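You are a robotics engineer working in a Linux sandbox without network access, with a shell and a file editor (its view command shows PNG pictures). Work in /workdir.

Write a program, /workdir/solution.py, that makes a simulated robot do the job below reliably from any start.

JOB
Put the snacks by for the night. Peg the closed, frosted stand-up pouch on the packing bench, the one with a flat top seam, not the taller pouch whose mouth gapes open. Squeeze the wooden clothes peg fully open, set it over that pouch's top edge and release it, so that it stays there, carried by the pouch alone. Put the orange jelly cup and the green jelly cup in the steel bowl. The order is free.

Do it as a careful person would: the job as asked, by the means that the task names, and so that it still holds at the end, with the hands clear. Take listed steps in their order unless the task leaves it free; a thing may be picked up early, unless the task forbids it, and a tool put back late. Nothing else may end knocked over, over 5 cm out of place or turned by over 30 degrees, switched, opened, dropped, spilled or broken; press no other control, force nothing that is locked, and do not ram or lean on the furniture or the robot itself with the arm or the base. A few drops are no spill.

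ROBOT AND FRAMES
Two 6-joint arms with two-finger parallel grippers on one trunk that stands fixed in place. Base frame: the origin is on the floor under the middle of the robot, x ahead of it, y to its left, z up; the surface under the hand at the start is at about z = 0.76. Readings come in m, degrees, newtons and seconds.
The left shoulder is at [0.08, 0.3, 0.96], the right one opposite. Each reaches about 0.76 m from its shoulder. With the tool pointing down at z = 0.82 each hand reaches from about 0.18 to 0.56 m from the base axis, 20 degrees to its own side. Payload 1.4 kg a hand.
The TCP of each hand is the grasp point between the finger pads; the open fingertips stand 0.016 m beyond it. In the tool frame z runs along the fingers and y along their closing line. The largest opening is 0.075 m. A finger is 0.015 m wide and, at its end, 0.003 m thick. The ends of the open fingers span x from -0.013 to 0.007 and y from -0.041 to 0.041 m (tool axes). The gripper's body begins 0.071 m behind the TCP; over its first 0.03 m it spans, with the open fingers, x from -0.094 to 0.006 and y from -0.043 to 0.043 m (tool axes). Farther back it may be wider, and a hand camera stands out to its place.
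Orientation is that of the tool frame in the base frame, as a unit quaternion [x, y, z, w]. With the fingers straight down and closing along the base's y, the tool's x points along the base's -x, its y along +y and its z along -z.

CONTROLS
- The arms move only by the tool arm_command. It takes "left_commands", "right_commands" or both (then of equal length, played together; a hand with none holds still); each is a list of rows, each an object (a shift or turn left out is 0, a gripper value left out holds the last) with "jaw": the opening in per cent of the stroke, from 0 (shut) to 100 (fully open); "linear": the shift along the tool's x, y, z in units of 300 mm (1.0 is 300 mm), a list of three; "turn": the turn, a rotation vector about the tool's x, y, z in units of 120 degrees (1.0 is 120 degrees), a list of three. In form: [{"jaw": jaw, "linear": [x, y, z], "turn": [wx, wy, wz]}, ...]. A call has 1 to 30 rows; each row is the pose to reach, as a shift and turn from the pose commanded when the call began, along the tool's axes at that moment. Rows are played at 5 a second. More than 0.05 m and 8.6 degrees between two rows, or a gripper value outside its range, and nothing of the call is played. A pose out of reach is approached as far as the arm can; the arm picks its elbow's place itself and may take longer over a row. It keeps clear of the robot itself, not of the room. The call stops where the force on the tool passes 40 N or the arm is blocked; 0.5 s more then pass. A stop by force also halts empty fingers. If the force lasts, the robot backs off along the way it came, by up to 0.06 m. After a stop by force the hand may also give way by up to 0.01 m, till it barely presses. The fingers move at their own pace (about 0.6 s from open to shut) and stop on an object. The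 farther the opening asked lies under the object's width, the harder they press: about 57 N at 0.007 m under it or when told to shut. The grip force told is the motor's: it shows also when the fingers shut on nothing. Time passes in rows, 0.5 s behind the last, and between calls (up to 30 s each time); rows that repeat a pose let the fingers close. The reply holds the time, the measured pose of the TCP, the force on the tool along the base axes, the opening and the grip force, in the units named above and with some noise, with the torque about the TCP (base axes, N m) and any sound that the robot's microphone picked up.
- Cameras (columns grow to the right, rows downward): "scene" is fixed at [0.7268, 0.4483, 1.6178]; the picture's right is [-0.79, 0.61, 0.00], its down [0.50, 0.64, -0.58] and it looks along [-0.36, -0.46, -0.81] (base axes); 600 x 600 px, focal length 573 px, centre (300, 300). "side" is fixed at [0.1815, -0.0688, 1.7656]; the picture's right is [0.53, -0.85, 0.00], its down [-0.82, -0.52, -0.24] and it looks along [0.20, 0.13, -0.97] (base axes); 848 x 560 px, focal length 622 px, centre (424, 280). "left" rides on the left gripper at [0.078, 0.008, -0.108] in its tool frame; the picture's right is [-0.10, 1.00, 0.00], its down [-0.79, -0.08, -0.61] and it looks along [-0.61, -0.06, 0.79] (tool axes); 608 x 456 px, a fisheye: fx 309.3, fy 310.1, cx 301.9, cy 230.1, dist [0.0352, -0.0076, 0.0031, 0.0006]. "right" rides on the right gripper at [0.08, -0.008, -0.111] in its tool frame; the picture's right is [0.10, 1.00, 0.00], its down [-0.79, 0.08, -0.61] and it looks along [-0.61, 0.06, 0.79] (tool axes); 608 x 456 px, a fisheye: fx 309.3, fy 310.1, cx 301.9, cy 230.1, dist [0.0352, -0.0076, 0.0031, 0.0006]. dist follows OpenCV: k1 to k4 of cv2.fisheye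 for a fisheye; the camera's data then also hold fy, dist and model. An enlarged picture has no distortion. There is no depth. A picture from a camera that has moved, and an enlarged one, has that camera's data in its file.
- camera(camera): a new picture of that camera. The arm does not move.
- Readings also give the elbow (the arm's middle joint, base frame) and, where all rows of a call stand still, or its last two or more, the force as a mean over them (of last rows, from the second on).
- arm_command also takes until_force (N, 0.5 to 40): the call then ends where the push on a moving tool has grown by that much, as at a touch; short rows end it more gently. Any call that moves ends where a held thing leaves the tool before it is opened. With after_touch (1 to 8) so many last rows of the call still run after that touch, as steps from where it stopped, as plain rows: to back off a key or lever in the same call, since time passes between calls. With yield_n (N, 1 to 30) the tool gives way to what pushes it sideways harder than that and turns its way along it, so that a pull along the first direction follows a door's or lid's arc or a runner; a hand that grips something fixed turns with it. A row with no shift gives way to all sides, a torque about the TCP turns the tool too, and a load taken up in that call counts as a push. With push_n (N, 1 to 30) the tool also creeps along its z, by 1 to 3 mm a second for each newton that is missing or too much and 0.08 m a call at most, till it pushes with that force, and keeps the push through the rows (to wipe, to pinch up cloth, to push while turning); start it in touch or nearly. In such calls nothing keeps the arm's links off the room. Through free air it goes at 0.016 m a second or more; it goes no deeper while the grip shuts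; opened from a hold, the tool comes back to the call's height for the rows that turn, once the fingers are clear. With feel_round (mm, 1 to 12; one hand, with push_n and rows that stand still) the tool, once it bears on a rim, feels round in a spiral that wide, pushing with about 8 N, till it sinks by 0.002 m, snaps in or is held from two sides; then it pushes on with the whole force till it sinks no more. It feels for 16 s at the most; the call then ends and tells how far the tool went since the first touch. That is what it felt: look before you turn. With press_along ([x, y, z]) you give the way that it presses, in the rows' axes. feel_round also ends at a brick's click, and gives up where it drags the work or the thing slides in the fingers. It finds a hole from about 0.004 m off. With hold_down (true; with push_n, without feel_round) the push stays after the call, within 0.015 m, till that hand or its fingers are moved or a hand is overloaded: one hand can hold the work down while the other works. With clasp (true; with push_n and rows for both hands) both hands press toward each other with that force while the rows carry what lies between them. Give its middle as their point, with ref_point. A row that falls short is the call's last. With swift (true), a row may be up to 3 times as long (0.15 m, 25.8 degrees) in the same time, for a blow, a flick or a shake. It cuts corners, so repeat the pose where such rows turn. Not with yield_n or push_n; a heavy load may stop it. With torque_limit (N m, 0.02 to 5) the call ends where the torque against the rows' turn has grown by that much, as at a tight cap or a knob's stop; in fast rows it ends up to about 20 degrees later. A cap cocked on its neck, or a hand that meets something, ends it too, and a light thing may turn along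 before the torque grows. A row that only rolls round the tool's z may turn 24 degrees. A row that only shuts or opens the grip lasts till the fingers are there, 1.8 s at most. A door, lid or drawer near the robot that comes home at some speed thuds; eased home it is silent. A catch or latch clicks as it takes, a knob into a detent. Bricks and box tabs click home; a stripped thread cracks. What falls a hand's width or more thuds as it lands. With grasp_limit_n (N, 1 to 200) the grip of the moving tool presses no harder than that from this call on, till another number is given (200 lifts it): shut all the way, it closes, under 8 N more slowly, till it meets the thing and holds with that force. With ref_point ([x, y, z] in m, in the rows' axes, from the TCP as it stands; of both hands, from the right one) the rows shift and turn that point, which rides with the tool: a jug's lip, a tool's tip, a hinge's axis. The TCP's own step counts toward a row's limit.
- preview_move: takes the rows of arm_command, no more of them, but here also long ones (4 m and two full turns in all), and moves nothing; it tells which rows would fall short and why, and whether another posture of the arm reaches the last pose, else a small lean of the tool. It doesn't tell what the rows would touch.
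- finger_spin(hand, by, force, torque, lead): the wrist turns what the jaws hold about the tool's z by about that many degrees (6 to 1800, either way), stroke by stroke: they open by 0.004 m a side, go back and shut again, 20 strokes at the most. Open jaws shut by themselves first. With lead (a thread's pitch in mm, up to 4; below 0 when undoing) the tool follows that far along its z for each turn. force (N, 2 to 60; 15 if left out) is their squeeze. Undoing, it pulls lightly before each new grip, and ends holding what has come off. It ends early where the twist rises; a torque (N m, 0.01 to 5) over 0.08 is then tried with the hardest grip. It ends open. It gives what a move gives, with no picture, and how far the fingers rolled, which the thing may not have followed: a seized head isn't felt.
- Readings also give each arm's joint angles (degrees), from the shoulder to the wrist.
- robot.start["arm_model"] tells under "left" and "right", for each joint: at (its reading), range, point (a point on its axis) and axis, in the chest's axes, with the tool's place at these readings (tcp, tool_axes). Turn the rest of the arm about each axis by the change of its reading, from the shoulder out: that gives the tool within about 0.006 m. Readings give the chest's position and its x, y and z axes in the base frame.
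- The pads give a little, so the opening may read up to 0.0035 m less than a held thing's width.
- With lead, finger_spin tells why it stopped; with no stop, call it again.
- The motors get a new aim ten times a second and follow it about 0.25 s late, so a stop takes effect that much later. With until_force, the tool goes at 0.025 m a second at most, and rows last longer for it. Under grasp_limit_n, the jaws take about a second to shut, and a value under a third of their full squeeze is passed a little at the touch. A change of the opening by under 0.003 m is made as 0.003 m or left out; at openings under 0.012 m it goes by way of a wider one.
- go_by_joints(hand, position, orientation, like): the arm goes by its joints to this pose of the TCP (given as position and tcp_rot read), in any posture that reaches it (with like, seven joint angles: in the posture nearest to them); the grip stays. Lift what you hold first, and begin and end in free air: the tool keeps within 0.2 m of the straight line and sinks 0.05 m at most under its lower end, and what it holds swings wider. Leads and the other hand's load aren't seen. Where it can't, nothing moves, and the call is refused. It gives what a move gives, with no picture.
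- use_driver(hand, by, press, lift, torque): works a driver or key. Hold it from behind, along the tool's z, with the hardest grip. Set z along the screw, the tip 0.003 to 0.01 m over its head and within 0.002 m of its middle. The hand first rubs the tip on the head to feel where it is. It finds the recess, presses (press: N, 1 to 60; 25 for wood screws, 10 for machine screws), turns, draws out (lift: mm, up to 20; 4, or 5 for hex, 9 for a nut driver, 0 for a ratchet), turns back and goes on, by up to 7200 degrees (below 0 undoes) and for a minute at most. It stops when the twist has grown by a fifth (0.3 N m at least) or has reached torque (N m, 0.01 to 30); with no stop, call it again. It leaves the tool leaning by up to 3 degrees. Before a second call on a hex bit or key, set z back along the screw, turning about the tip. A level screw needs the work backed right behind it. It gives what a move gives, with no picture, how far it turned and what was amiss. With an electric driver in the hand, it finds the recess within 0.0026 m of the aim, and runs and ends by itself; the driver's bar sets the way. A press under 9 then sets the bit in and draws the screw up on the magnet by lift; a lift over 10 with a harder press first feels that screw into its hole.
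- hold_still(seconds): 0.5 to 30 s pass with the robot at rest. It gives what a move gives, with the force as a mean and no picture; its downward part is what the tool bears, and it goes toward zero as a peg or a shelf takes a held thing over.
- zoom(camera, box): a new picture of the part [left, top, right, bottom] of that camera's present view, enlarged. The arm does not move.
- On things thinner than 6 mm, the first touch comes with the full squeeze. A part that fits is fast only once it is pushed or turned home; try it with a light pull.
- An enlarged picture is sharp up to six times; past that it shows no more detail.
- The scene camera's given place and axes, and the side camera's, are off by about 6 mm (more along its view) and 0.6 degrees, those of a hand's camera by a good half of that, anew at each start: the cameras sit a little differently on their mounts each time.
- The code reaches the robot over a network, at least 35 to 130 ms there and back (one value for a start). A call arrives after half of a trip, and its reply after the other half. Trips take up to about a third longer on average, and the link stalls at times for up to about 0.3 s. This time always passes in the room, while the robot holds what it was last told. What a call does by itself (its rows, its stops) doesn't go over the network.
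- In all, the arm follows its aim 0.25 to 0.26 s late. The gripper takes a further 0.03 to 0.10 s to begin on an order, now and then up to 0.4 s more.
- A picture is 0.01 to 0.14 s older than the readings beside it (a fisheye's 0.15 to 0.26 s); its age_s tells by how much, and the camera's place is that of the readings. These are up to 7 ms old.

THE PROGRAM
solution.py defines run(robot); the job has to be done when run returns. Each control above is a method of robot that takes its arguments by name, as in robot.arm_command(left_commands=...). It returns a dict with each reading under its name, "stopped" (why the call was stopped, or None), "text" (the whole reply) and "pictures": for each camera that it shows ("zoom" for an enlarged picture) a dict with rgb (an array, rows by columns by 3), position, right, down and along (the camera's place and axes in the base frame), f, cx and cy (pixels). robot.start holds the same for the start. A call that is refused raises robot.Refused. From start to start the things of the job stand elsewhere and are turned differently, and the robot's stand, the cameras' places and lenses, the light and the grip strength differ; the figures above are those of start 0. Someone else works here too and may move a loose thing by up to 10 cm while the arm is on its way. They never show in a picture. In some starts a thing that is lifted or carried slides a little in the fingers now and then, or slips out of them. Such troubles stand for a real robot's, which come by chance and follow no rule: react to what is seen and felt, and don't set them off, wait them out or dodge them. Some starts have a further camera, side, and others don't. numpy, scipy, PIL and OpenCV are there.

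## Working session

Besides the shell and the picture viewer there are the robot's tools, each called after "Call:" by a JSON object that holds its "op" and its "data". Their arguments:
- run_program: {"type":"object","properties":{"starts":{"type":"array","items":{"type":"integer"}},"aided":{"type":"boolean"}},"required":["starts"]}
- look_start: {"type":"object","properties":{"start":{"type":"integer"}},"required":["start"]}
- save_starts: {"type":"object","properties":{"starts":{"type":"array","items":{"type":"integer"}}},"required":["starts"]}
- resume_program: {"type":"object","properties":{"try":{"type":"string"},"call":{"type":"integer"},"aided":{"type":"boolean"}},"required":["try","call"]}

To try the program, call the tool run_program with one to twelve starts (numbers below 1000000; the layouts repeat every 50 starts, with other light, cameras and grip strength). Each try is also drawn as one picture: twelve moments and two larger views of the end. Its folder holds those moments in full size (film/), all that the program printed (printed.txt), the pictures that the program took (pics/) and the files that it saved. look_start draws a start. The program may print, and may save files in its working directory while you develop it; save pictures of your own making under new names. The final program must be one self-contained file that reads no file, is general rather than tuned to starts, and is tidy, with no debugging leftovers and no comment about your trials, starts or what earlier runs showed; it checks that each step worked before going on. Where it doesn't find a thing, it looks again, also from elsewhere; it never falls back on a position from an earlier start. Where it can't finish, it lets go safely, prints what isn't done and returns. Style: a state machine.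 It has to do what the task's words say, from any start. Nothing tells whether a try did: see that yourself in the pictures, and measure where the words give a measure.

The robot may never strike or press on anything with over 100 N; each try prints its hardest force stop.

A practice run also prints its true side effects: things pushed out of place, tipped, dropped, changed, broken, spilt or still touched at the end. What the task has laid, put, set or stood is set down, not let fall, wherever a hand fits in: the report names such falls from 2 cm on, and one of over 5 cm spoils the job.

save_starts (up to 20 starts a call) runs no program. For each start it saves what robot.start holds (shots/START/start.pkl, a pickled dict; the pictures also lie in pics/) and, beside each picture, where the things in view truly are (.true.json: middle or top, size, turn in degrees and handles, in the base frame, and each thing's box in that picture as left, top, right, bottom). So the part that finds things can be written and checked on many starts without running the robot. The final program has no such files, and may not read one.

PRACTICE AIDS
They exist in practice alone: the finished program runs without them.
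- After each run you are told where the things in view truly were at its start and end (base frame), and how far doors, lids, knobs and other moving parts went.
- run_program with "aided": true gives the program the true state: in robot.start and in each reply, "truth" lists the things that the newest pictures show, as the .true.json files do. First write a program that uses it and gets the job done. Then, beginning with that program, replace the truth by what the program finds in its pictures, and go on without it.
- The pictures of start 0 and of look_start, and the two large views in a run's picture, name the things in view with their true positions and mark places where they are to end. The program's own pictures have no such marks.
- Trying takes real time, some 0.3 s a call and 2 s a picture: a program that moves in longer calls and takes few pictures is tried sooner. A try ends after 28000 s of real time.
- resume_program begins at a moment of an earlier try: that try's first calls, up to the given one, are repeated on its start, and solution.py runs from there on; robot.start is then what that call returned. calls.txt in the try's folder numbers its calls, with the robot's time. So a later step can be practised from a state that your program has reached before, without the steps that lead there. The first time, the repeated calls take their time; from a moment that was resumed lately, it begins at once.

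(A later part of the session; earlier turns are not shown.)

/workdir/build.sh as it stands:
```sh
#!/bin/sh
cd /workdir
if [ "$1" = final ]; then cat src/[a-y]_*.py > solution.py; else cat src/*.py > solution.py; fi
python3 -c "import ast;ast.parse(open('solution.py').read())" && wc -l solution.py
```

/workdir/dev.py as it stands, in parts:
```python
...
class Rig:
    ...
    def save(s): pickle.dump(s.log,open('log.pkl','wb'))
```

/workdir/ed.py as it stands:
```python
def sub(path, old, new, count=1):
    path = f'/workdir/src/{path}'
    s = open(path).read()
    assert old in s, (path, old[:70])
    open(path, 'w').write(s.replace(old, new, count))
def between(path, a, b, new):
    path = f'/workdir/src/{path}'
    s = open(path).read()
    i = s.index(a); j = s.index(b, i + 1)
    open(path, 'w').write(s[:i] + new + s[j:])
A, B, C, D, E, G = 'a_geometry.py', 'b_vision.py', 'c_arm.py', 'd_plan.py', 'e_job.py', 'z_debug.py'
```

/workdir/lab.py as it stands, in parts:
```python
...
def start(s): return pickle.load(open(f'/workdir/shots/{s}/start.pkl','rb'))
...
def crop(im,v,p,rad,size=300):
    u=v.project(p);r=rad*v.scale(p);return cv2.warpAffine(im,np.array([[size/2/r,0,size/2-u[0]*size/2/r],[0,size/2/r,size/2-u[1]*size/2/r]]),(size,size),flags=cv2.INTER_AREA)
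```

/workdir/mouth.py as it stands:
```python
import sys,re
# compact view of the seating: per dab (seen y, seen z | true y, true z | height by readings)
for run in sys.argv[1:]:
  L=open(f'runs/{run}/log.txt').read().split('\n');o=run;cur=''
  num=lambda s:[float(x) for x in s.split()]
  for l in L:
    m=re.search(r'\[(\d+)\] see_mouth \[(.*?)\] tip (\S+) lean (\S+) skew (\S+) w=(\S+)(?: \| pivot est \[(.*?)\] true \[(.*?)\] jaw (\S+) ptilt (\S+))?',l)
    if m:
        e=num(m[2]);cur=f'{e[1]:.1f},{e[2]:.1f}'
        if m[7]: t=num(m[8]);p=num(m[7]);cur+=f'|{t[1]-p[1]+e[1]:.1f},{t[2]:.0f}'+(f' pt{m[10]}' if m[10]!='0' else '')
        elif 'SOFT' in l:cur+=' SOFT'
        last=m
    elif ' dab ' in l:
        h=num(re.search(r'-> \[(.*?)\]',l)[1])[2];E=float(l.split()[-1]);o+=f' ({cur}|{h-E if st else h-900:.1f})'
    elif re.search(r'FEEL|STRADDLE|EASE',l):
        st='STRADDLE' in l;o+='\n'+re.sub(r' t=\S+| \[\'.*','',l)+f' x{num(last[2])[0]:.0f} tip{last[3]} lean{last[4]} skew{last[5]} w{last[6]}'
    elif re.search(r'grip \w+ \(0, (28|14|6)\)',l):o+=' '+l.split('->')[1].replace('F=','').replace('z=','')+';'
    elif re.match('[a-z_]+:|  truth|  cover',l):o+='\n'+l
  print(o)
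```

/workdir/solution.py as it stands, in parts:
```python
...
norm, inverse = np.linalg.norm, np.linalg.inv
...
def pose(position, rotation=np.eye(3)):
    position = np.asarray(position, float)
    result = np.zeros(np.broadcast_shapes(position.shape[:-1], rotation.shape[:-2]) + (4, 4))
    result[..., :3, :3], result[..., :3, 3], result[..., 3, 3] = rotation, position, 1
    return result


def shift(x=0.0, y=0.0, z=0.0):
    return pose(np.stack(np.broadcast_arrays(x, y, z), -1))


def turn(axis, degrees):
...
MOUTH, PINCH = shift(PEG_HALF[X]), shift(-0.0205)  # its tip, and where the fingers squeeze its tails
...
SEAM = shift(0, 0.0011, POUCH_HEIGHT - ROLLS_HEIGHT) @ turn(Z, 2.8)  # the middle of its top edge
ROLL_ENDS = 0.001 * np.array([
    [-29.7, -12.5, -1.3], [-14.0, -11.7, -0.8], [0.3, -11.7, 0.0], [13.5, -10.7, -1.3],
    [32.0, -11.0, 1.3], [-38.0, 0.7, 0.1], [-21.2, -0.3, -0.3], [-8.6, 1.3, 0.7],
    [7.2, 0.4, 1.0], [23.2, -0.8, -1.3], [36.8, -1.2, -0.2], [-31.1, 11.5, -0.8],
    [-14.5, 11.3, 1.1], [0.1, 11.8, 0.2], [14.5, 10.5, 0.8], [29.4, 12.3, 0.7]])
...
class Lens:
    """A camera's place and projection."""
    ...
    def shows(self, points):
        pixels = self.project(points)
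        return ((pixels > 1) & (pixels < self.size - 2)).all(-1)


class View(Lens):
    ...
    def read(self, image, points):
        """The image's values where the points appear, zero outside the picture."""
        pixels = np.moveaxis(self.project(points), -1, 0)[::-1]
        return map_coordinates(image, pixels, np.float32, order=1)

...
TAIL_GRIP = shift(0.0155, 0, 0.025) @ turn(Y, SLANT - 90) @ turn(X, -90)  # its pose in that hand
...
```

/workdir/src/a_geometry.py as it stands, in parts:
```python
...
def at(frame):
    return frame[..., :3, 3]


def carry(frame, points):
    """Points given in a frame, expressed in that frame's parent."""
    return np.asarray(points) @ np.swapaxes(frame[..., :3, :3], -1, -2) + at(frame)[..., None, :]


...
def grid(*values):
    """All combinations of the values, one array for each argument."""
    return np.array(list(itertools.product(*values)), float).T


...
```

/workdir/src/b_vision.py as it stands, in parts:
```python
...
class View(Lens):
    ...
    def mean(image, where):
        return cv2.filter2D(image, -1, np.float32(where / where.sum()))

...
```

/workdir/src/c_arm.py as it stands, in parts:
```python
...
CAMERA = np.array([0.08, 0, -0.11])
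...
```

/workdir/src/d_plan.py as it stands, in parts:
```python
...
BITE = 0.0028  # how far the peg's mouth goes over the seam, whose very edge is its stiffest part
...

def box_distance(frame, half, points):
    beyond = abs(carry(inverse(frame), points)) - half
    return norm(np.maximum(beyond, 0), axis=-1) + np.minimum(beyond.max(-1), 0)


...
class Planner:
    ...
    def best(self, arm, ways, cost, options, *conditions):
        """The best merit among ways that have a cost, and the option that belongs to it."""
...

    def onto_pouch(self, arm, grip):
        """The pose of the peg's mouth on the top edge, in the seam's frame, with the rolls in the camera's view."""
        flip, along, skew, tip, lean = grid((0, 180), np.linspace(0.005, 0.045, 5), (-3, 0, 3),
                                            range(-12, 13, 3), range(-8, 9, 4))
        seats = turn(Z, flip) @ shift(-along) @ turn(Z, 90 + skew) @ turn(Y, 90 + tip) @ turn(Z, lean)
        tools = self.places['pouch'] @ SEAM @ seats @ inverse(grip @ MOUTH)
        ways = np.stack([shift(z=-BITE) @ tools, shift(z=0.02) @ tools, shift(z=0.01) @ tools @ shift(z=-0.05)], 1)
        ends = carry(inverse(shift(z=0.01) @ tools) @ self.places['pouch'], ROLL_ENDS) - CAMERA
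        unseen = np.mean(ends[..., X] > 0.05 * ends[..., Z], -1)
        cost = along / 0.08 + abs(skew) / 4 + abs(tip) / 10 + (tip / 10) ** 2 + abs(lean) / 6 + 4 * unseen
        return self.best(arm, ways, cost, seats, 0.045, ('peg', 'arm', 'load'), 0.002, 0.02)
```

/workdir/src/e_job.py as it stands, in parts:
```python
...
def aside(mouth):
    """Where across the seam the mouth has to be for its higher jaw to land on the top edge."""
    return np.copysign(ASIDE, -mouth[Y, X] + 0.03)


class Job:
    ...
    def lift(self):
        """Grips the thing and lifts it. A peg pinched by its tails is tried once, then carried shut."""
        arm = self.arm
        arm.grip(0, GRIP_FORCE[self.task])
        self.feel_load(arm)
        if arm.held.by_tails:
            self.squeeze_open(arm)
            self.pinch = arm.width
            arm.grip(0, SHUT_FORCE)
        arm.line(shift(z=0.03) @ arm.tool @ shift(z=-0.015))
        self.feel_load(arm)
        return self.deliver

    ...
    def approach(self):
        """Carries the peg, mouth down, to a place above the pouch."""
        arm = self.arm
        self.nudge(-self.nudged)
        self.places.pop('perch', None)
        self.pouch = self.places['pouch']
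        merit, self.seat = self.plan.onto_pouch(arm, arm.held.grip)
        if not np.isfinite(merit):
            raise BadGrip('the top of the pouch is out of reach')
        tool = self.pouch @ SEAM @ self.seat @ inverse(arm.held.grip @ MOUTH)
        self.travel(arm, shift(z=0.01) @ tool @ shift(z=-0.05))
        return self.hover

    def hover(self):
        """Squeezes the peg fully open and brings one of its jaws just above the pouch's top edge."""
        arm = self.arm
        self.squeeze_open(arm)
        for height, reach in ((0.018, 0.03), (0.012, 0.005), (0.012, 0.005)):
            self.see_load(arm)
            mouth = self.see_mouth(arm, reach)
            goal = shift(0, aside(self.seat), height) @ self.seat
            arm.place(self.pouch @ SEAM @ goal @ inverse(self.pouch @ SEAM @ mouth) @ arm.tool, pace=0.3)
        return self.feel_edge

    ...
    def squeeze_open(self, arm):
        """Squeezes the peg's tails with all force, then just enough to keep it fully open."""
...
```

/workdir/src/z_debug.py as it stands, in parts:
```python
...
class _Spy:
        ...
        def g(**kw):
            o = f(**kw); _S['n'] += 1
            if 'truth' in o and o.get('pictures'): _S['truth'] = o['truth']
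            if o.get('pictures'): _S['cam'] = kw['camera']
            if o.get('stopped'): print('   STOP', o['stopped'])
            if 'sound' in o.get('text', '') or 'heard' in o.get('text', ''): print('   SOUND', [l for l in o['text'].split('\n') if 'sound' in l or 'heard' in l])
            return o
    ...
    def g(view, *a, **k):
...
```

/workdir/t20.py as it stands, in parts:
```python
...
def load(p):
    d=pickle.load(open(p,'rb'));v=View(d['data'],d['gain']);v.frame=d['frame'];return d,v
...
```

Call:
{"op": "run_program", "data": {"starts": [201,202,203,204,205,206], "aided": true}}

```text
start 201: the program ran to its end; ended at 419 s after 236 calls; force stops 0; side effects: none; picture: runs/099_start201/film.png
truly, at the start (base frame, m): clothes peg jaw middle [0.332, 0.095, 0.769], turned to -0.0 degrees (shut 0.0, open 12.0); clothes peg middle [0.331, 0.1, 0.763], turned -82.0 degrees; green wafer roll pouch middle [0.551, 0.14, 0.84], turned -61.0 degrees; jelly cup middle [0.439, 0.164, 0.771], turned -100.0 degrees; steel mixing bowl middle [0.634, -0.133, 0.805], turned 24.0 degrees; jelly cup middle [0.386, -0.029, 0.771], turned 100.0 degrees; sealer timer dial middle [0.611, -0.415, 0.791], turned to 0.0 degrees (shut 0.0, open 240.0); memo pad middle [0.629, 0.28, 0.764], turned -110.0 degrees; clear wrapper middle [0.671, 0.311, 0.76], its own corners [[0.638, 0.349, 0.76], [0.63, 0.28, 0.76], [0.705, 0.272, 0.76], [0.712, 0.341, 0.76]], 100% lying open; sealer arm middle [0.763, -0.42, 0.902], turned to -0.0 degrees (shut 0.0, open 20.0); heat sealer middle [0.78, -0.42, 0.809], turned -90.0 degrees; tea carton flap middle [0.777, 0.162, 0.768], turned to 52.0 degrees (shut 0.0, open 88.0)
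truly, at the end (base frame, m): clothes peg jaw middle [0.519, 0.181, 0.947], turned to 3.9 degrees (shut 0.0, open 12.0); clothes peg middle [0.525, 0.184, 0.952], turned 113.0 degrees; green wafer roll pouch middle [0.549, 0.14, 0.84], turned -60.0 degrees; jelly cup middle [0.64, -0.155, 0.775], turned -56.0 degrees; steel mixing bowl middle [0.634, -0.133, 0.805], turned 24.0 degrees; jelly cup middle [0.617, -0.118, 0.775], turned 57.0 degrees; sealer timer dial middle [0.611, -0.415, 0.791], turned to 0.0 degrees (shut 0.0, open 240.0); memo pad middle [0.629, 0.28, 0.764], turned -110.0 degrees; clear wrapper middle [0.671, 0.311, 0.76], its own corners [[0.638, 0.349, 0.76], [0.63, 0.28, 0.76], [0.705, 0.272, 0.76], [0.712, 0.341, 0.76]], 100% lying open; sealer arm middle [0.763, -0.42, 0.902], turned to -0.0 degrees (shut 0.0, open 20.0)
truly, parts that move: clothes peg jaw turns from 0 (shut) to 12 (open) degrees: -0 at the start, -0 to 12 on the way, 3.9 at the end; sealer timer dial turns from 0 (shut) to 240 (open) degrees: 0 at the start, 0 to 0 on the way, 0 at the end; sealer arm turns from 0 (shut) to 20 (open) degrees: -0 at the start, -0 to -0 on the way, -0 at the end; tea carton flap turns from 0 (shut) to 88 (open) degrees: 52 at the start, 52 to 52 on the way, 52 at the end
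All done.

start 202: the program ran to its end; ended at 382 s after 230 calls; force stops 0; side effects: none; picture: runs/099_start202/film.png
truly, at the start (base frame, m): clothes peg jaw middle [0.345, -0.034, 0.769], turned to -0.0 degrees (shut 0.0, open 12.0); clothes peg middle [0.346, -0.039, 0.763], turned 107.0 degrees; green wafer roll pouch middle [0.472, 0.147, 0.84], turned -160.0 degrees; jelly cup middle [0.359, 0.264, 0.771], turned -56.0 degrees; steel mixing bowl middle [0.7, -0.151, 0.805], turned -155.0 degrees; jelly cup middle [0.453, -0.053, 0.771], turned -3.0 degrees; sealer timer dial middle [0.561, -0.415, 0.791], turned to 0.0 degrees (shut 0.0, open 240.0); memo pad middle [0.579, 0.28, 0.764], turned -110.0 degrees; clear wrapper middle [0.621, 0.311, 0.76], its own corners [[0.588, 0.349, 0.76], [0.58, 0.28, 0.76], [0.655, 0.272, 0.76], [0.662, 0.341, 0.76]], 100% lying open; sealer arm middle [0.713, -0.42, 0.902], turned to -0.0 degrees (shut 0.0, open 20.0); heat sealer middle [0.73, -0.42, 0.809], turned -90.0 degrees; tea carton flap middle [0.727, 0.162, 0.768], turned to 52.0 degrees (shut 0.0, open 88.0); foil tea packet middle [0.795, 0.167, 0.77], turned 94.0 degrees; tea carton middle [0.793, 0.167, 0.772], turned 94.0 degrees
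truly, at the end (base frame, m): clothes peg jaw middle [0.429, 0.13, 0.95], turned to 4.7 degrees (shut 0.0, open 12.0); clothes peg middle [0.433, 0.123, 0.954], turned -171.0 degrees; green wafer roll pouch middle [0.472, 0.147, 0.84], turned -160.0 degrees; jelly cup middle [0.702, -0.125, 0.775], turned -130.0 degrees; steel mixing bowl middle [0.7, -0.15, 0.805], turned -155.0 degrees; jelly cup middle [0.715, -0.17, 0.775], turned -8.0 degrees; sealer timer dial middle [0.561, -0.415, 0.791], turned to 0.0 degrees (shut 0.0, open 240.0); memo pad middle [0.579, 0.28, 0.764], turned -110.0 degrees; sealer arm middle [0.713, -0.42, 0.902], turned to -0.0 degrees (shut 0.0, open 20.0); clear wrapper middle [0.621, 0.311, 0.76], its own corners [[0.588, 0.349, 0.76], [0.58, 0.28, 0.76], [0.655, 0.272, 0.76], [0.662, 0.341, 0.76]], 100% lying open
truly, parts that move: clothes peg jaw turns from 0 (shut) to 12 (open) degrees: -0 at the start, -0 to 12 on the way, 4.7 at the end; sealer timer dial turns from 0 (shut) to 240 (open) degrees: 0 at the start, 0 to 0 on the way, 0 at the end; sealer arm turns from 0 (shut) to 20 (open) degrees: -0 at the start, -0 to -0 on the way, -0 at the end; tea carton flap turns from 0 (shut) to 88 (open) degrees: 52 at the start, 52 to 52 on the way, 52 at the end
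no side
All done.

start 203: the program ran to its end; ended at 331 s after 195 calls; force stops 0; side effects: none; picture: runs/099_start203/film.png
truly, at the start (base frame, m): clothes peg jaw middle [0.36, 0.077, 0.769], turned to -0.0 degrees (shut 0.0, open 12.0); clothes peg middle [0.357, 0.081, 0.763], turned -47.0 degrees; green wafer roll pouch middle [0.578, 0.104, 0.84], turned 11.0 degrees; jelly cup middle [0.331, 0.185, 0.771], turned 170.0 degrees; steel mixing bowl middle [0.692, -0.184, 0.805], turned -106.0 degrees; jelly cup middle [0.451, -0.254, 0.771], turned 132.0 degrees; memo pad middle [0.579, 0.23, 0.764], turned -110.0 degrees; sealer timer dial middle [0.561, -0.465, 0.791], turned to 0.0 degrees (shut 0.0, open 240.0); clear wrapper middle [0.621, 0.261, 0.76], its own corners [[0.588, 0.299, 0.76], [0.58, 0.23, 0.76], [0.655, 0.222, 0.76], [0.662, 0.291, 0.76]], 100% lying open; sealer arm middle [0.713, -0.47, 0.902], turned to -0.0 degrees (shut 0.0, open 20.0); heat sealer middle [0.73, -0.47, 0.809], turned -90.0 degrees; tea carton flap middle [0.727, 0.112, 0.768], turned to 52.0 degrees (shut 0.0, open 88.0)
truly, at the end (base frame, m): clothes peg jaw middle [0.533, 0.091, 0.948], turned to 4.1 degrees (shut 0.0, open 12.0); clothes peg middle [0.532, 0.098, 0.953], turned -166.0 degrees; green wafer roll pouch middle [0.578, 0.104, 0.84], turned 11.0 degrees; jelly cup middle [0.699, -0.206, 0.775], turned 122.0 degrees; steel mixing bowl middle [0.692, -0.184, 0.805], turned -106.0 degrees; jelly cup middle [0.688, -0.159, 0.775], turned 118.0 degrees; sealer timer dial middle [0.561, -0.465, 0.791], turned to 0.0 degrees (shut 0.0, open 240.0); memo pad middle [0.579, 0.23, 0.764], turned -110.0 degrees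; clear wrapper middle [0.621, 0.261, 0.76], its own corners [[0.588, 0.299, 0.76], [0.58, 0.23, 0.76], [0.655, 0.222, 0.76], [0.662, 0.291, 0.76]], 100% lying open; sealer arm middle [0.713, -0.47, 0.902], turned to -0.0 degrees (shut 0.0, open 20.0)
truly, parts that move: clothes peg jaw turns from 0 (shut) to 12 (open) degrees: -0 at the start, -0 to 12 on the way, 4.1 at the end; sealer timer dial turns from 0 (shut) to 240 (open) degrees: 0 at the start, 0 to 0 on the way, 0 at the end; sealer arm turns from 0 (shut) to 20 (open) degrees: -0 at the start, -0 to -0 on the way, -0 at the end; tea carton flap turns from 0 (shut) to 88 (open) degrees: 52 at the start, 52 to 52 on the way, 52 at the end
no side
All done.

start 204: the program ran to its end; ended at 418 s after 237 calls; force stops 0; side effects: none; picture: runs/099_start204/film.png
truly, at the start (base frame, m): clothes peg jaw middle [0.404, -0.055, 0.769], turned to -0.0 degrees (shut 0.0, open 12.0); clothes peg middle [0.402, -0.06, 0.763], turned 71.0 degrees; green wafer roll pouch middle [0.537, 0.041, 0.84], turned -139.0 degrees; jelly cup middle [0.416, 0.087, 0.771], turned -106.0 degrees; steel mixing bowl middle [0.702, -0.278, 0.805], turned -27.0 degrees; jelly cup middle [0.507, -0.241, 0.771], turned 6.0 degrees; memo pad middle [0.629, 0.23, 0.764], turned -110.0 degrees; sealer timer dial middle [0.611, -0.465, 0.791], turned to 0.0 degrees (shut 0.0, open 240.0); clear wrapper middle [0.671, 0.261, 0.76], its own corners [[0.638, 0.299, 0.76], [0.63, 0.23, 0.76], [0.705, 0.222, 0.76], [0.712, 0.291, 0.76]], 100% lying open; sealer arm middle [0.763, -0.47, 0.902], turned to -0.0 degrees (shut 0.0, open 20.0); heat sealer middle [0.78, -0.47, 0.809], turned -90.0 degrees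; tea carton flap middle [0.777, 0.112, 0.768], turned to 52.0 degrees (shut 0.0, open 88.0)
truly, at the end (base frame, m): clothes peg jaw middle [0.503, 0.009, 0.948], turned to 4.7 degrees (shut 0.0, open 12.0); clothes peg middle [0.508, 0.004, 0.952], turned -147.0 degrees; green wafer roll pouch middle [0.537, 0.041, 0.84], turned -138.0 degrees; jelly cup middle [0.709, -0.3, 0.775], turned -140.0 degrees; steel mixing bowl middle [0.702, -0.278, 0.805], turned -27.0 degrees; jelly cup middle [0.703, -0.255, 0.775], turned -2.0 degrees; sealer timer dial middle [0.611, -0.465, 0.791], turned to 0.0 degrees (shut 0.0, open 240.0); memo pad middle [0.629, 0.23, 0.764], turned -110.0 degrees; clear wrapper middle [0.671, 0.261, 0.76], its own corners [[0.638, 0.299, 0.76], [0.63, 0.23, 0.76], [0.705, 0.222, 0.76], [0.712, 0.291, 0.76]], 100% lying open
truly, parts that move: clothes peg jaw turns from 0 (shut) to 12 (open) degrees: -0 at the start, -0 to 12 on the way, 4.7 at the end; sealer timer dial turns from 0 (shut) to 240 (open) degrees: 0 at the start, 0 to 0 on the way, 0 at the end; sealer arm turns from 0 (shut) to 20 (open) degrees: -0 at the start, -0 to -0 on the way, -0 at the end; tea carton flap turns from 0 (shut) to 88 (open) degrees: 52 at the start, 52 to 52 on the way, 52 at the end
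no side
hover: the peg is not held so that it opens well
All done.

start 205: the program ran to its end; ended at 352 s after 202 calls; force stops 0; side effects: none; picture: runs/099_start205/film.png
truly, at the start (base frame, m): clothes peg jaw middle [0.472, 0.031, 0.769], turned to -0.0 degrees (shut 0.0, open 12.0); clothes peg middle [0.467, 0.03, 0.763], turned 18.0 degrees; green wafer roll pouch middle [0.61, 0.075, 0.84], turned 132.0 degrees; jelly cup middle [0.316, 0.002, 0.771], turned 41.0 degrees; steel mixing bowl middle [0.714, -0.252, 0.805], turned 11.0 degrees; jelly cup middle [0.326, -0.157, 0.771], turned -146.0 degrees; memo pad middle [0.579, 0.23, 0.764], turned -110.0 degrees; sealer timer dial middle [0.561, -0.465, 0.791], turned to 0.0 degrees (shut 0.0, open 240.0); clear wrapper middle [0.621, 0.261, 0.76], its own corners [[0.588, 0.299, 0.76], [0.58, 0.23, 0.76], [0.655, 0.222, 0.76], [0.662, 0.291, 0.76]], 100% lying open; sealer arm middle [0.713, -0.47, 0.902], turned to -0.0 degrees (shut 0.0, open 20.0); heat sealer middle [0.73, -0.47, 0.809], turned -90.0 degrees; tea carton flap middle [0.727, 0.112, 0.768], turned to 52.0 degrees (shut 0.0, open 88.0)
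truly, at the end (base frame, m): clothes peg jaw middle [0.569, 0.106, 0.948], turned to 5.2 degrees (shut 0.0, open 12.0); clothes peg middle [0.574, 0.11, 0.953], turned 36.0 degrees; green wafer roll pouch middle [0.611, 0.075, 0.84], turned 134.0 degrees; jelly cup middle [0.721, -0.227, 0.775], turned -31.0 degrees; steel mixing bowl middle [0.714, -0.252, 0.805], turned 11.0 degrees; jelly cup middle [0.722, -0.274, 0.775], turned -162.0 degrees; sealer timer dial middle [0.561, -0.465, 0.791], turned to 0.0 degrees (shut 0.0, open 240.0); memo pad middle [0.579, 0.23, 0.764], turned -110.0 degrees; clear wrapper middle [0.621, 0.261, 0.76], its own corners [[0.588, 0.299, 0.76], [0.58, 0.23, 0.76], [0.655, 0.222, 0.76], [0.662, 0.291, 0.76]], 100% lying open; sealer arm middle [0.713, -0.47, 0.902], turned to -0.0 degrees (shut 0.0, open 20.0)
truly, parts that move: clothes peg jaw turns from 0 (shut) to 12 (open) degrees: -0 at the start, -0 to 12 on the way, 5.2 at the end; sealer timer dial turns from 0 (shut) to 240 (open) degrees: 0 at the start, 0 to 0 on the way, 0 at the end; sealer arm turns from 0 (shut) to 20 (open) degrees: -0 at the start, -0 to -0 on the way, -0 at the end; tea carton flap turns from 0 (shut) to 88 (open) degrees: 52 at the start, 52 to 52 on the way, 52 at the end
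no side
All done.

start 206: the program ran to its end; ended at 421 s after 251 calls; force stops 0; side effects: none; picture: runs/099_start206/film.png
truly, at the start (base frame, m): clothes peg jaw middle [0.423, 0.02, 0.769], turned to -0.0 degrees (shut 0.0, open 12.0); clothes peg middle [0.419, 0.018, 0.763], turned 23.0 degrees; green wafer roll pouch middle [0.594, 0.042, 0.84], turned -50.0 degrees; jelly cup middle [0.307, 0.014, 0.771], turned 18.0 degrees; steel mixing bowl middle [0.618, -0.262, 0.805], turned 39.0 degrees; jelly cup middle [0.374, -0.091, 0.771], turned -13.0 degrees; memo pad middle [0.579, 0.23, 0.764], turned -110.0 degrees; sealer timer dial middle [0.561, -0.465, 0.791], turned to 0.0 degrees (shut 0.0, open 240.0); clear wrapper middle [0.621, 0.261, 0.76], its own corners [[0.588, 0.299, 0.76], [0.58, 0.23, 0.76], [0.655, 0.222, 0.76], [0.662, 0.291, 0.76]], 100% lying open; sealer arm middle [0.713, -0.47, 0.902], turned to -0.0 degrees (shut 0.0, open 20.0); heat sealer middle [0.73, -0.47, 0.809], turned -90.0 degrees; tea carton flap middle [0.727, 0.112, 0.768], turned to 52.0 degrees (shut 0.0, open 88.0)
truly, at the end (base frame, m): clothes peg jaw middle [0.563, 0.083, 0.948], turned to 4.1 degrees (shut 0.0, open 12.0); clothes peg middle [0.558, 0.079, 0.953], turned -167.0 degrees; green wafer roll pouch middle [0.594, 0.042, 0.84], turned -50.0 degrees; jelly cup middle [0.619, -0.236, 0.775], turned -77.0 degrees; steel mixing bowl middle [0.618, -0.262, 0.805], turned 39.0 degrees; jelly cup middle [0.603, -0.276, 0.775], turned 1.0 degrees; sealer timer dial middle [0.561, -0.465, 0.791], turned to 0.0 degrees (shut 0.0, open 240.0); memo pad middle [0.579, 0.23, 0.764], turned -110.0 degrees; clear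 wrapper middle [0.621, 0.261, 0.76], its own corners [[0.588, 0.299, 0.76], [0.58, 0.23, 0.76], [0.655, 0.222, 0.76], [0.662, 0.291, 0.76]], 100% lying open; sealer arm middle [0.713, -0.47, 0.902], turned to -0.0 degrees (shut 0.0, open 20.0)
truly, parts that move: clothes peg jaw turns from 0 (shut) to 12 (open) degrees: -0 at the start, -0 to 12 on the way, 4.1 at the end; sealer timer dial turns from 0 (shut) to 240 (open) degrees: 0 at the start, 0 to 0 on the way, 0 at the end; sealer arm turns from 0 (shut) to 20 (open) degrees: -0 at the start, -0 to -0 on the way, -0 at the end; tea carton flap turns from 0 (shut) to 88 (open) degrees: 52 at the start, 52 to 52 on the way, 52 at the end
take: the green cup is not where it was
All done.
```

View /workdir/runs/099_start201/film.png

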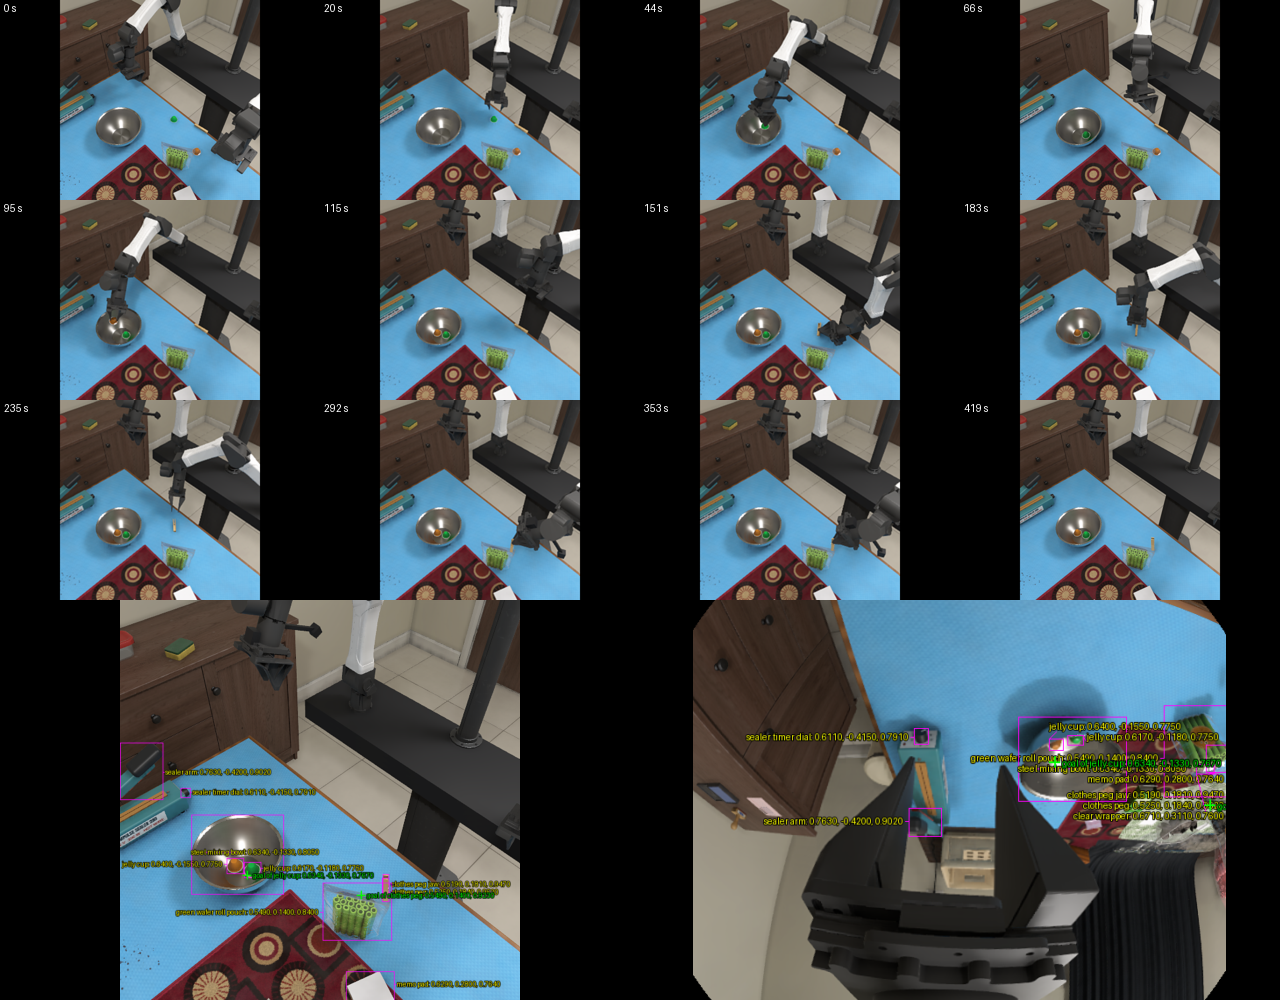

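```bash
cd /workdir; ls runs/099_start201/film | head -20; ls runs/099_start201/cover*
```

```text
00_0s.png
01_20s.png
02_44s.png
03_66s.png
04_95s.png
05_115s.png
06_151s.png
07_183s.png
08_235s.png
09_292s.png
10_353s.png
11_419s.png
runs/099_start201/cover234.jpg
runs/099_start201/cover234.pkl
```

```bash
cd /workdir; ls start0/pics; python3 -c "
from PIL import Image
a=Image.open('runs/099_start201/film.png').crop((300,850,540,960)).resize((1200,550),Image.LANCZOS)
b=Image.open('runs/099_start201/cover234.jpg'); b=b.resize((550,550))
c=Image.new('RGB',(1750,550)); c.paste(a,(0,0)); c.paste(b,(1200,0)); c.save('v/g.png')"
```

```text
000_left.json
000_left.png
000_right.json
000_right.png
000_scene.json
000_scene.png
000_side.json
000_side.png
```

View /workdir/v/g.png

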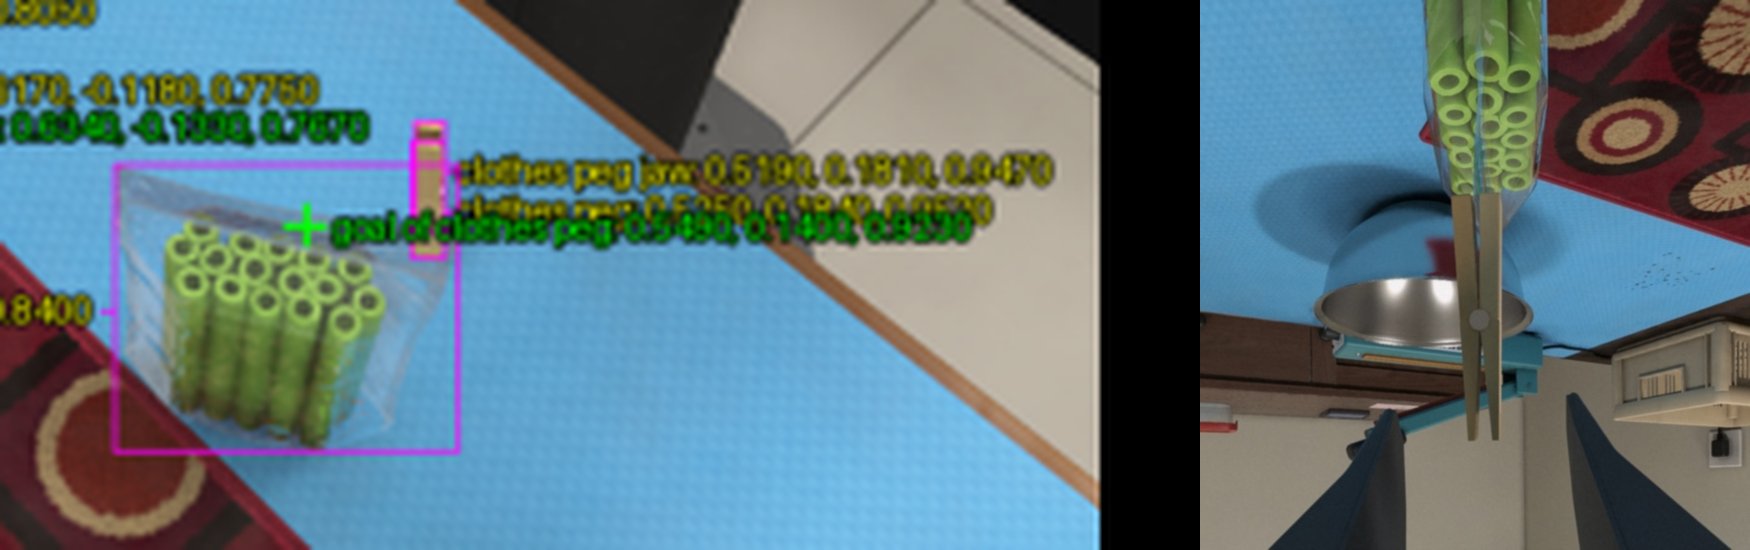

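```bash
cd /workdir; for r in 201 202 203 204 205 206; do grep -E "see_mouth|pouch q=" runs/099_start$r/log.txt | grep -E "left|right|see_m" | tail -2 | sed -E 's/ +/ /g; s/err.*intool/intool/; s/\| pivot.*//' | cut -c1-150; done
cat > t57.py <<'E'
import numpy as np, pickle, glob
exec(open('solution.py').read().split('# ---- development hooks')[0])
d=pickle.load(open('shots/0/start.pkl','rb'))
L=Lens(d['pictures']['left'])
tool=pose(d['left_position'],Rotation.from_quat(d['left_tcp_rot']).as_matrix())
mount=inverse(tool)@L.frame
for h in (-0.003,0.012,0.018):
  print('h',h)
  for lean in (-12,-8,-4,0,4,8,12):
    row=[]
    for along in (0,0.01,0.02,0.03,0.04,0.045):
        seat=shift(-along)@turn(Z,90)@turn(Y,90)@turn(Z,lean)
        t=shift(z=h)@SEAM@seat@inverse(TAIL_GRIP@MOUTH)
        L.frame=t@mount
        near=ROLL_ENDS+[-0.005,0,0]
        row.append(int(L.shows(near).sum()))
    print(lean,row,'hand pitch %.0f'%np.degrees(np.arcsin(-t[2,2])))
E
python3 t57.py
```

```text
 [227] #169 left pouch q=0.75 at [554.1 140.1 867.8] intool [ 57.3 4.7 115.1] up [ 0. 2.6 57.2]
 [227] see_mouth [-52.5 -2.4 -2.7] tip -3.2 lean -5.6 skew 1.6 w=0.0081 
 [221] #204 left pouch q=0.88 at [473.3 143.3 869.6] intool [ 54.5 -4.1 115.1] up [-0.9 0.5 57.3]
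 [221] see_mouth [48.8 -1.5 -1.4] tip -3.0 lean 3.8 skew 0.9 w=0.008 
 [186] #118 left pouch q=1.00 at [577.8 108.1 866. ] intool [ 61.1 -0.9 111.2] up [-0.3 2.3 57.3]
 [186] see_mouth [-47.6 -0.9 -2.8] tip 0.4 lean -2.2 skew 0.9 w=0.0082 
 [228] #135 right pouch q=0.88 at [533.4 38.7 860.8] intool [ 60.7 -1.9 114.2] up [ 0.3 -1.6 57.3]
 [228] see_mouth [46.3 -1.4 -1.6] tip -0.3 lean 2.3 skew 1.1 w=0.0079 
 [193] #155 left pouch q=0.94 at [614.1 77. 859.1] intool [ 71.2 1.6 109.1] up [ 0.7 -1. 57.3]
 [193] see_mouth [45.8 -0.5 -3.6] tip 0.9 lean 2.3 skew 0.8 w=0.0078 
 [242] #169 left pouch q=1.00 at [596.1 48.6 850.1] intool [ 67.5 -2.3 110.5] up [-3.5 0.5 57.2]
 [242] see_mouth [-47.4 0.6 -3.3] tip -0.8 lean -2.1 skew -0.4 w=0.0081 
h -0.003
-12 [4, 7, 8, 10, 12, 13] hand pitch 18
-8 [6, 7, 9, 12, 13, 14] hand pitch 22
-4 [6, 8, 10, 12, 14, 15] hand pitch 26
0 [7, 9, 12, 13, 15, 16] hand pitch 30
4 [8, 10, 12, 13, 15, 16] hand pitch 34
8 [9, 10, 12, 14, 16, 16] hand pitch 38
12 [9, 11, 13, 15, 16, 16] hand pitch 42
h 0.012
-12 [0, 0, 2, 3, 4, 6] hand pitch 18
-8 [0, 2, 3, 4, 7, 8] hand pitch 22
-4 [2, 3, 4, 7, 9, 10] hand pitch 26
0 [3, 4, 7, 9, 10, 12] hand pitch 30
4 [4, 6, 8, 10, 12, 13] hand pitch 34
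8 [4, 7, 9, 11, 13, 14] hand pitch 38
12 [6, 8, 10, 12, 14, 15] hand pitch 42
h 0.018
-12 [0, 0, 0, 0, 2, 3] hand pitch 18
-8 [0, 0, 2, 3, 4, 6] hand pitch 22
-4 [0, 2, 3, 4, 7, 8] hand pitch 26
0 [1, 3, 4, 7, 9, 10] hand pitch 30
4 [3, 4, 6, 8, 10, 12] hand pitch 34
8 [3, 6, 7, 9, 12, 13] hand pitch 38
12 [4, 7, 9, 11, 13, 13] hand pitch 42
```

```bash
cd /workdir; cat > p1.py <<'E'
from ed import *
sub(D, '''def box_distance(frame, half, points):''', '''def lookout(seat):
    """The same pose of the peg's mouth near the seam's end, from where the hand's camera sees all of the rolls."""
    along = at(seat)[..., X]
    return shift(np.copysign(0.045, along) - along) @ seat


def box_distance(frame, half, points):''')
between(D, "    def onto_pouch(self, arm, grip):", "        return self.best(arm, ways, cost, seats", '''    def onto_pouch(self, arm, grip):
        """The pose of the peg's mouth in the seam's frame: as near the middle as leaves enough rolls in view."""
        flip, along, skew, tip, lean = grid((0, 180), np.linspace(0.015, 0.045, 5), (-3, 0, 3),
                                            range(-12, 13, 3), range(-8, 9, 4))
        seats = turn(Z, flip) @ shift(-along) @ turn(Z, 90 + skew) @ turn(Y, 90 + tip) @ turn(Z, lean)
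        tools, afar = self.places['pouch'] @ SEAM @ np.array([seats, lookout(seats)]) @ inverse(grip @ MOUTH)
        ways = np.stack([shift(z=-BITE) @ tools, shift(z=0.02) @ tools, shift(z=0.01) @ afar @ shift(z=-0.05)], 1)
        ends = carry(inverse(shift(z=0.005) @ tools) @ self.places['pouch'], ROLL_ENDS) - CAMERA
        unseen = np.mean(ends[..., X] > 0.05 * ends[..., Z], -1)
        cost = (along / 0.025 + 8 * np.maximum(unseen - 0.35, 0) + abs(lean) / 6
                + abs(skew) / 4 + abs(tip) / 10 + (tip / 10) ** 2)
''')
sub(E, "tool = self.pouch @ SEAM @ self.seat @ inverse(arm.held.grip @ MOUTH)", "tool = self.pouch @ SEAM @ lookout(self.seat) @ inverse(arm.held.grip @ MOUTH)")
sub(E, """        arm = self.arm
        self.squeeze_open(arm)
        for height, reach in ((0.018, 0.03), (0.012, 0.005), (0.012, 0.005)):
""", """        arm, afar = self.arm, lookout(self.seat)
        self.squeeze_open(arm)
        for seat, height, reach in ((afar, 0.018, 0.03), (afar, 0.012, 0.005), (self.seat, 0.01, 0.005)):
""")
sub(E, "goal = shift(0, aside(self.seat), height) @ self.seat", "goal = shift(0, aside(seat), height) @ seat")
E
python3 p1.py && ./build.sh; echo peg > todo.txt; python3 mouth.py 099_start201 099_start202 099_start204 | cut -c1-700
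```

```text
1821 solution.py
099_start201  0.0083 28.5 760.5;  0.0083 28.6 761.0;  0.0081 26.3 958.3;  0.0081 28.8 957.6;
[191] FEEL_EDGE x-44 tip0.3 lean1.2 skew-0.0 w0.0081 (9.7,9.5|8.7,9|31.0) (8.9,6.0|7.6,6|28.6) (7.2,5.2|6.3,6|27.8) (5.8,-0.4|5.1,1|22.9) (6.3,1.6|4.6,3|24.6) (4.7,-0.8|3.6,0|21.9) (5.3,-1.0|4.4,0|22.0) (5.5,-0.5|4.5,0|21.7) (6.6,-0.5|5.3,0|22.0)
[210] STRADDLE x-49 tip-2.7 lean-2.6 skew1.0 w0.0081 (0.1,1.5|-1.2,2|2.2) (-2.1,-6.0|-2.4,-5|-5.2) (0.6,0.3|-0.8,0|-0.1) (-0.8,-1.1|-1.8,-1|-0.1) (-1.0,0.3|-1.8,0|-0.1) (-2.8,-4.7|-2.6,-5|-4.9) (-1.8,0.1|-1.6,0|-0.3) (-2.4,-2.7|-2.3,-3|-2.5)
[227] EASE x-52 tip-3.2 lean-5.6 skew1.6 w0.0081  0.0083 17.0 917.8;  0.0099 7.7 917.9;
  truth [([0.523, 0.182, 0.952], 3.9, None, [0.519, 0.181, 0.947]), (None, None, 91, [0.525, 0.184, 0.952]), (None, None, 0, [0.549, 0.14, 0.84])]
  cover 1.00
099_start202  0.008 28.8 768.6;  0.008 29.2 768.5;  0.008 26.7 953.3;  0.008 29.8 953.3;
[203] FEEL_EDGE x43 tip-0.1 lean-3.7 skew0.3 w0.008 (7.4,5.5|7.5,6|30.3) (6.2,3.5|6.2,4|28.5) (5.5,2.4|6.0,1|25.7) (5.4,-0.1|5.9,0|24.5) (5.5,-0.6|6.3,0|24.1) (6.0,-0.5|6.3,0|24.1) (6.0,-0.3|6.3,0|24.2)
[218] STRADDLE x46 tip-1.5 lean3.3 skew0.4 w0.008 (-1.5,-1.4|-1.7,-2|-2.3)
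[221] EASE x49 tip-3.0 lean3.8 skew0.9 w0.008  0.0084 18.0 922.0;  0.0098 7.9 921.6;
  truth [([0.432, 0.126, 0.954], 4.7, None, [0.429, 0.13, 0.95]), (None, None, 87, [0.433, 0.123, 0.954]), (None, None, 0, [0.472, 0.147, 0.84])]
  cover 1.00
099_start204  0.0082 27.3 755.9;  0.0082 27.4 755.9;  0.004 25.0 961.5;  0.0038 27.2 961.4;
hover: the peg is not held so that it opens well  0.0083 27.1 769.1;  0.0083 26.6 769.0;  0.0082 24.5 955.8;  0.0082 27.1 955.6;
[200] FEEL_EDGE x42 tip-0.2 lean-2.0 skew0.3 w0.0079 (7.2,7.1|7.6,6|22.6) (6.8,5.2|7.5,4|21.3) (6.3,3.1|7.5,2|19.3) (5.9,2.1|6.1,1|18.0) (5.8,2.1|6.0,0|17.3) (6.1,1.8|6.1,0|16.7) (6.2,1.2|6.6,0|16.9) (6.2,1.7|6.7,0|17.1)
[217] STRADDLE x46 tip-0.3 lean3.1 skew0.4 w0.0079 (0.6,0.9|1.1,-1|-0.5) (-1.4,-2.8|-0.7,-4|-3.6) (-2.0,-4.4|-1.4,-5|-4.7) (-1.9,-4.2|-1.4,-4|-4.6) (-1.4,-1.6|-1.0,-3|-3.1)
[228] EASE x46 tip-0.3 lean2.3 skew1.1 w0.0079  0.0082 17.1 913.3;  0.0097 6.9 913.3;
  truth [([0.506, 0.006, 0.952], 4.7, None, [0.503, 0.009, 0.948]), (None, None, 88, [0.508, 0.004, 0.952]), (None, None, 0, [0.537, 0.041, 0.84])]
  cover 1.00
```

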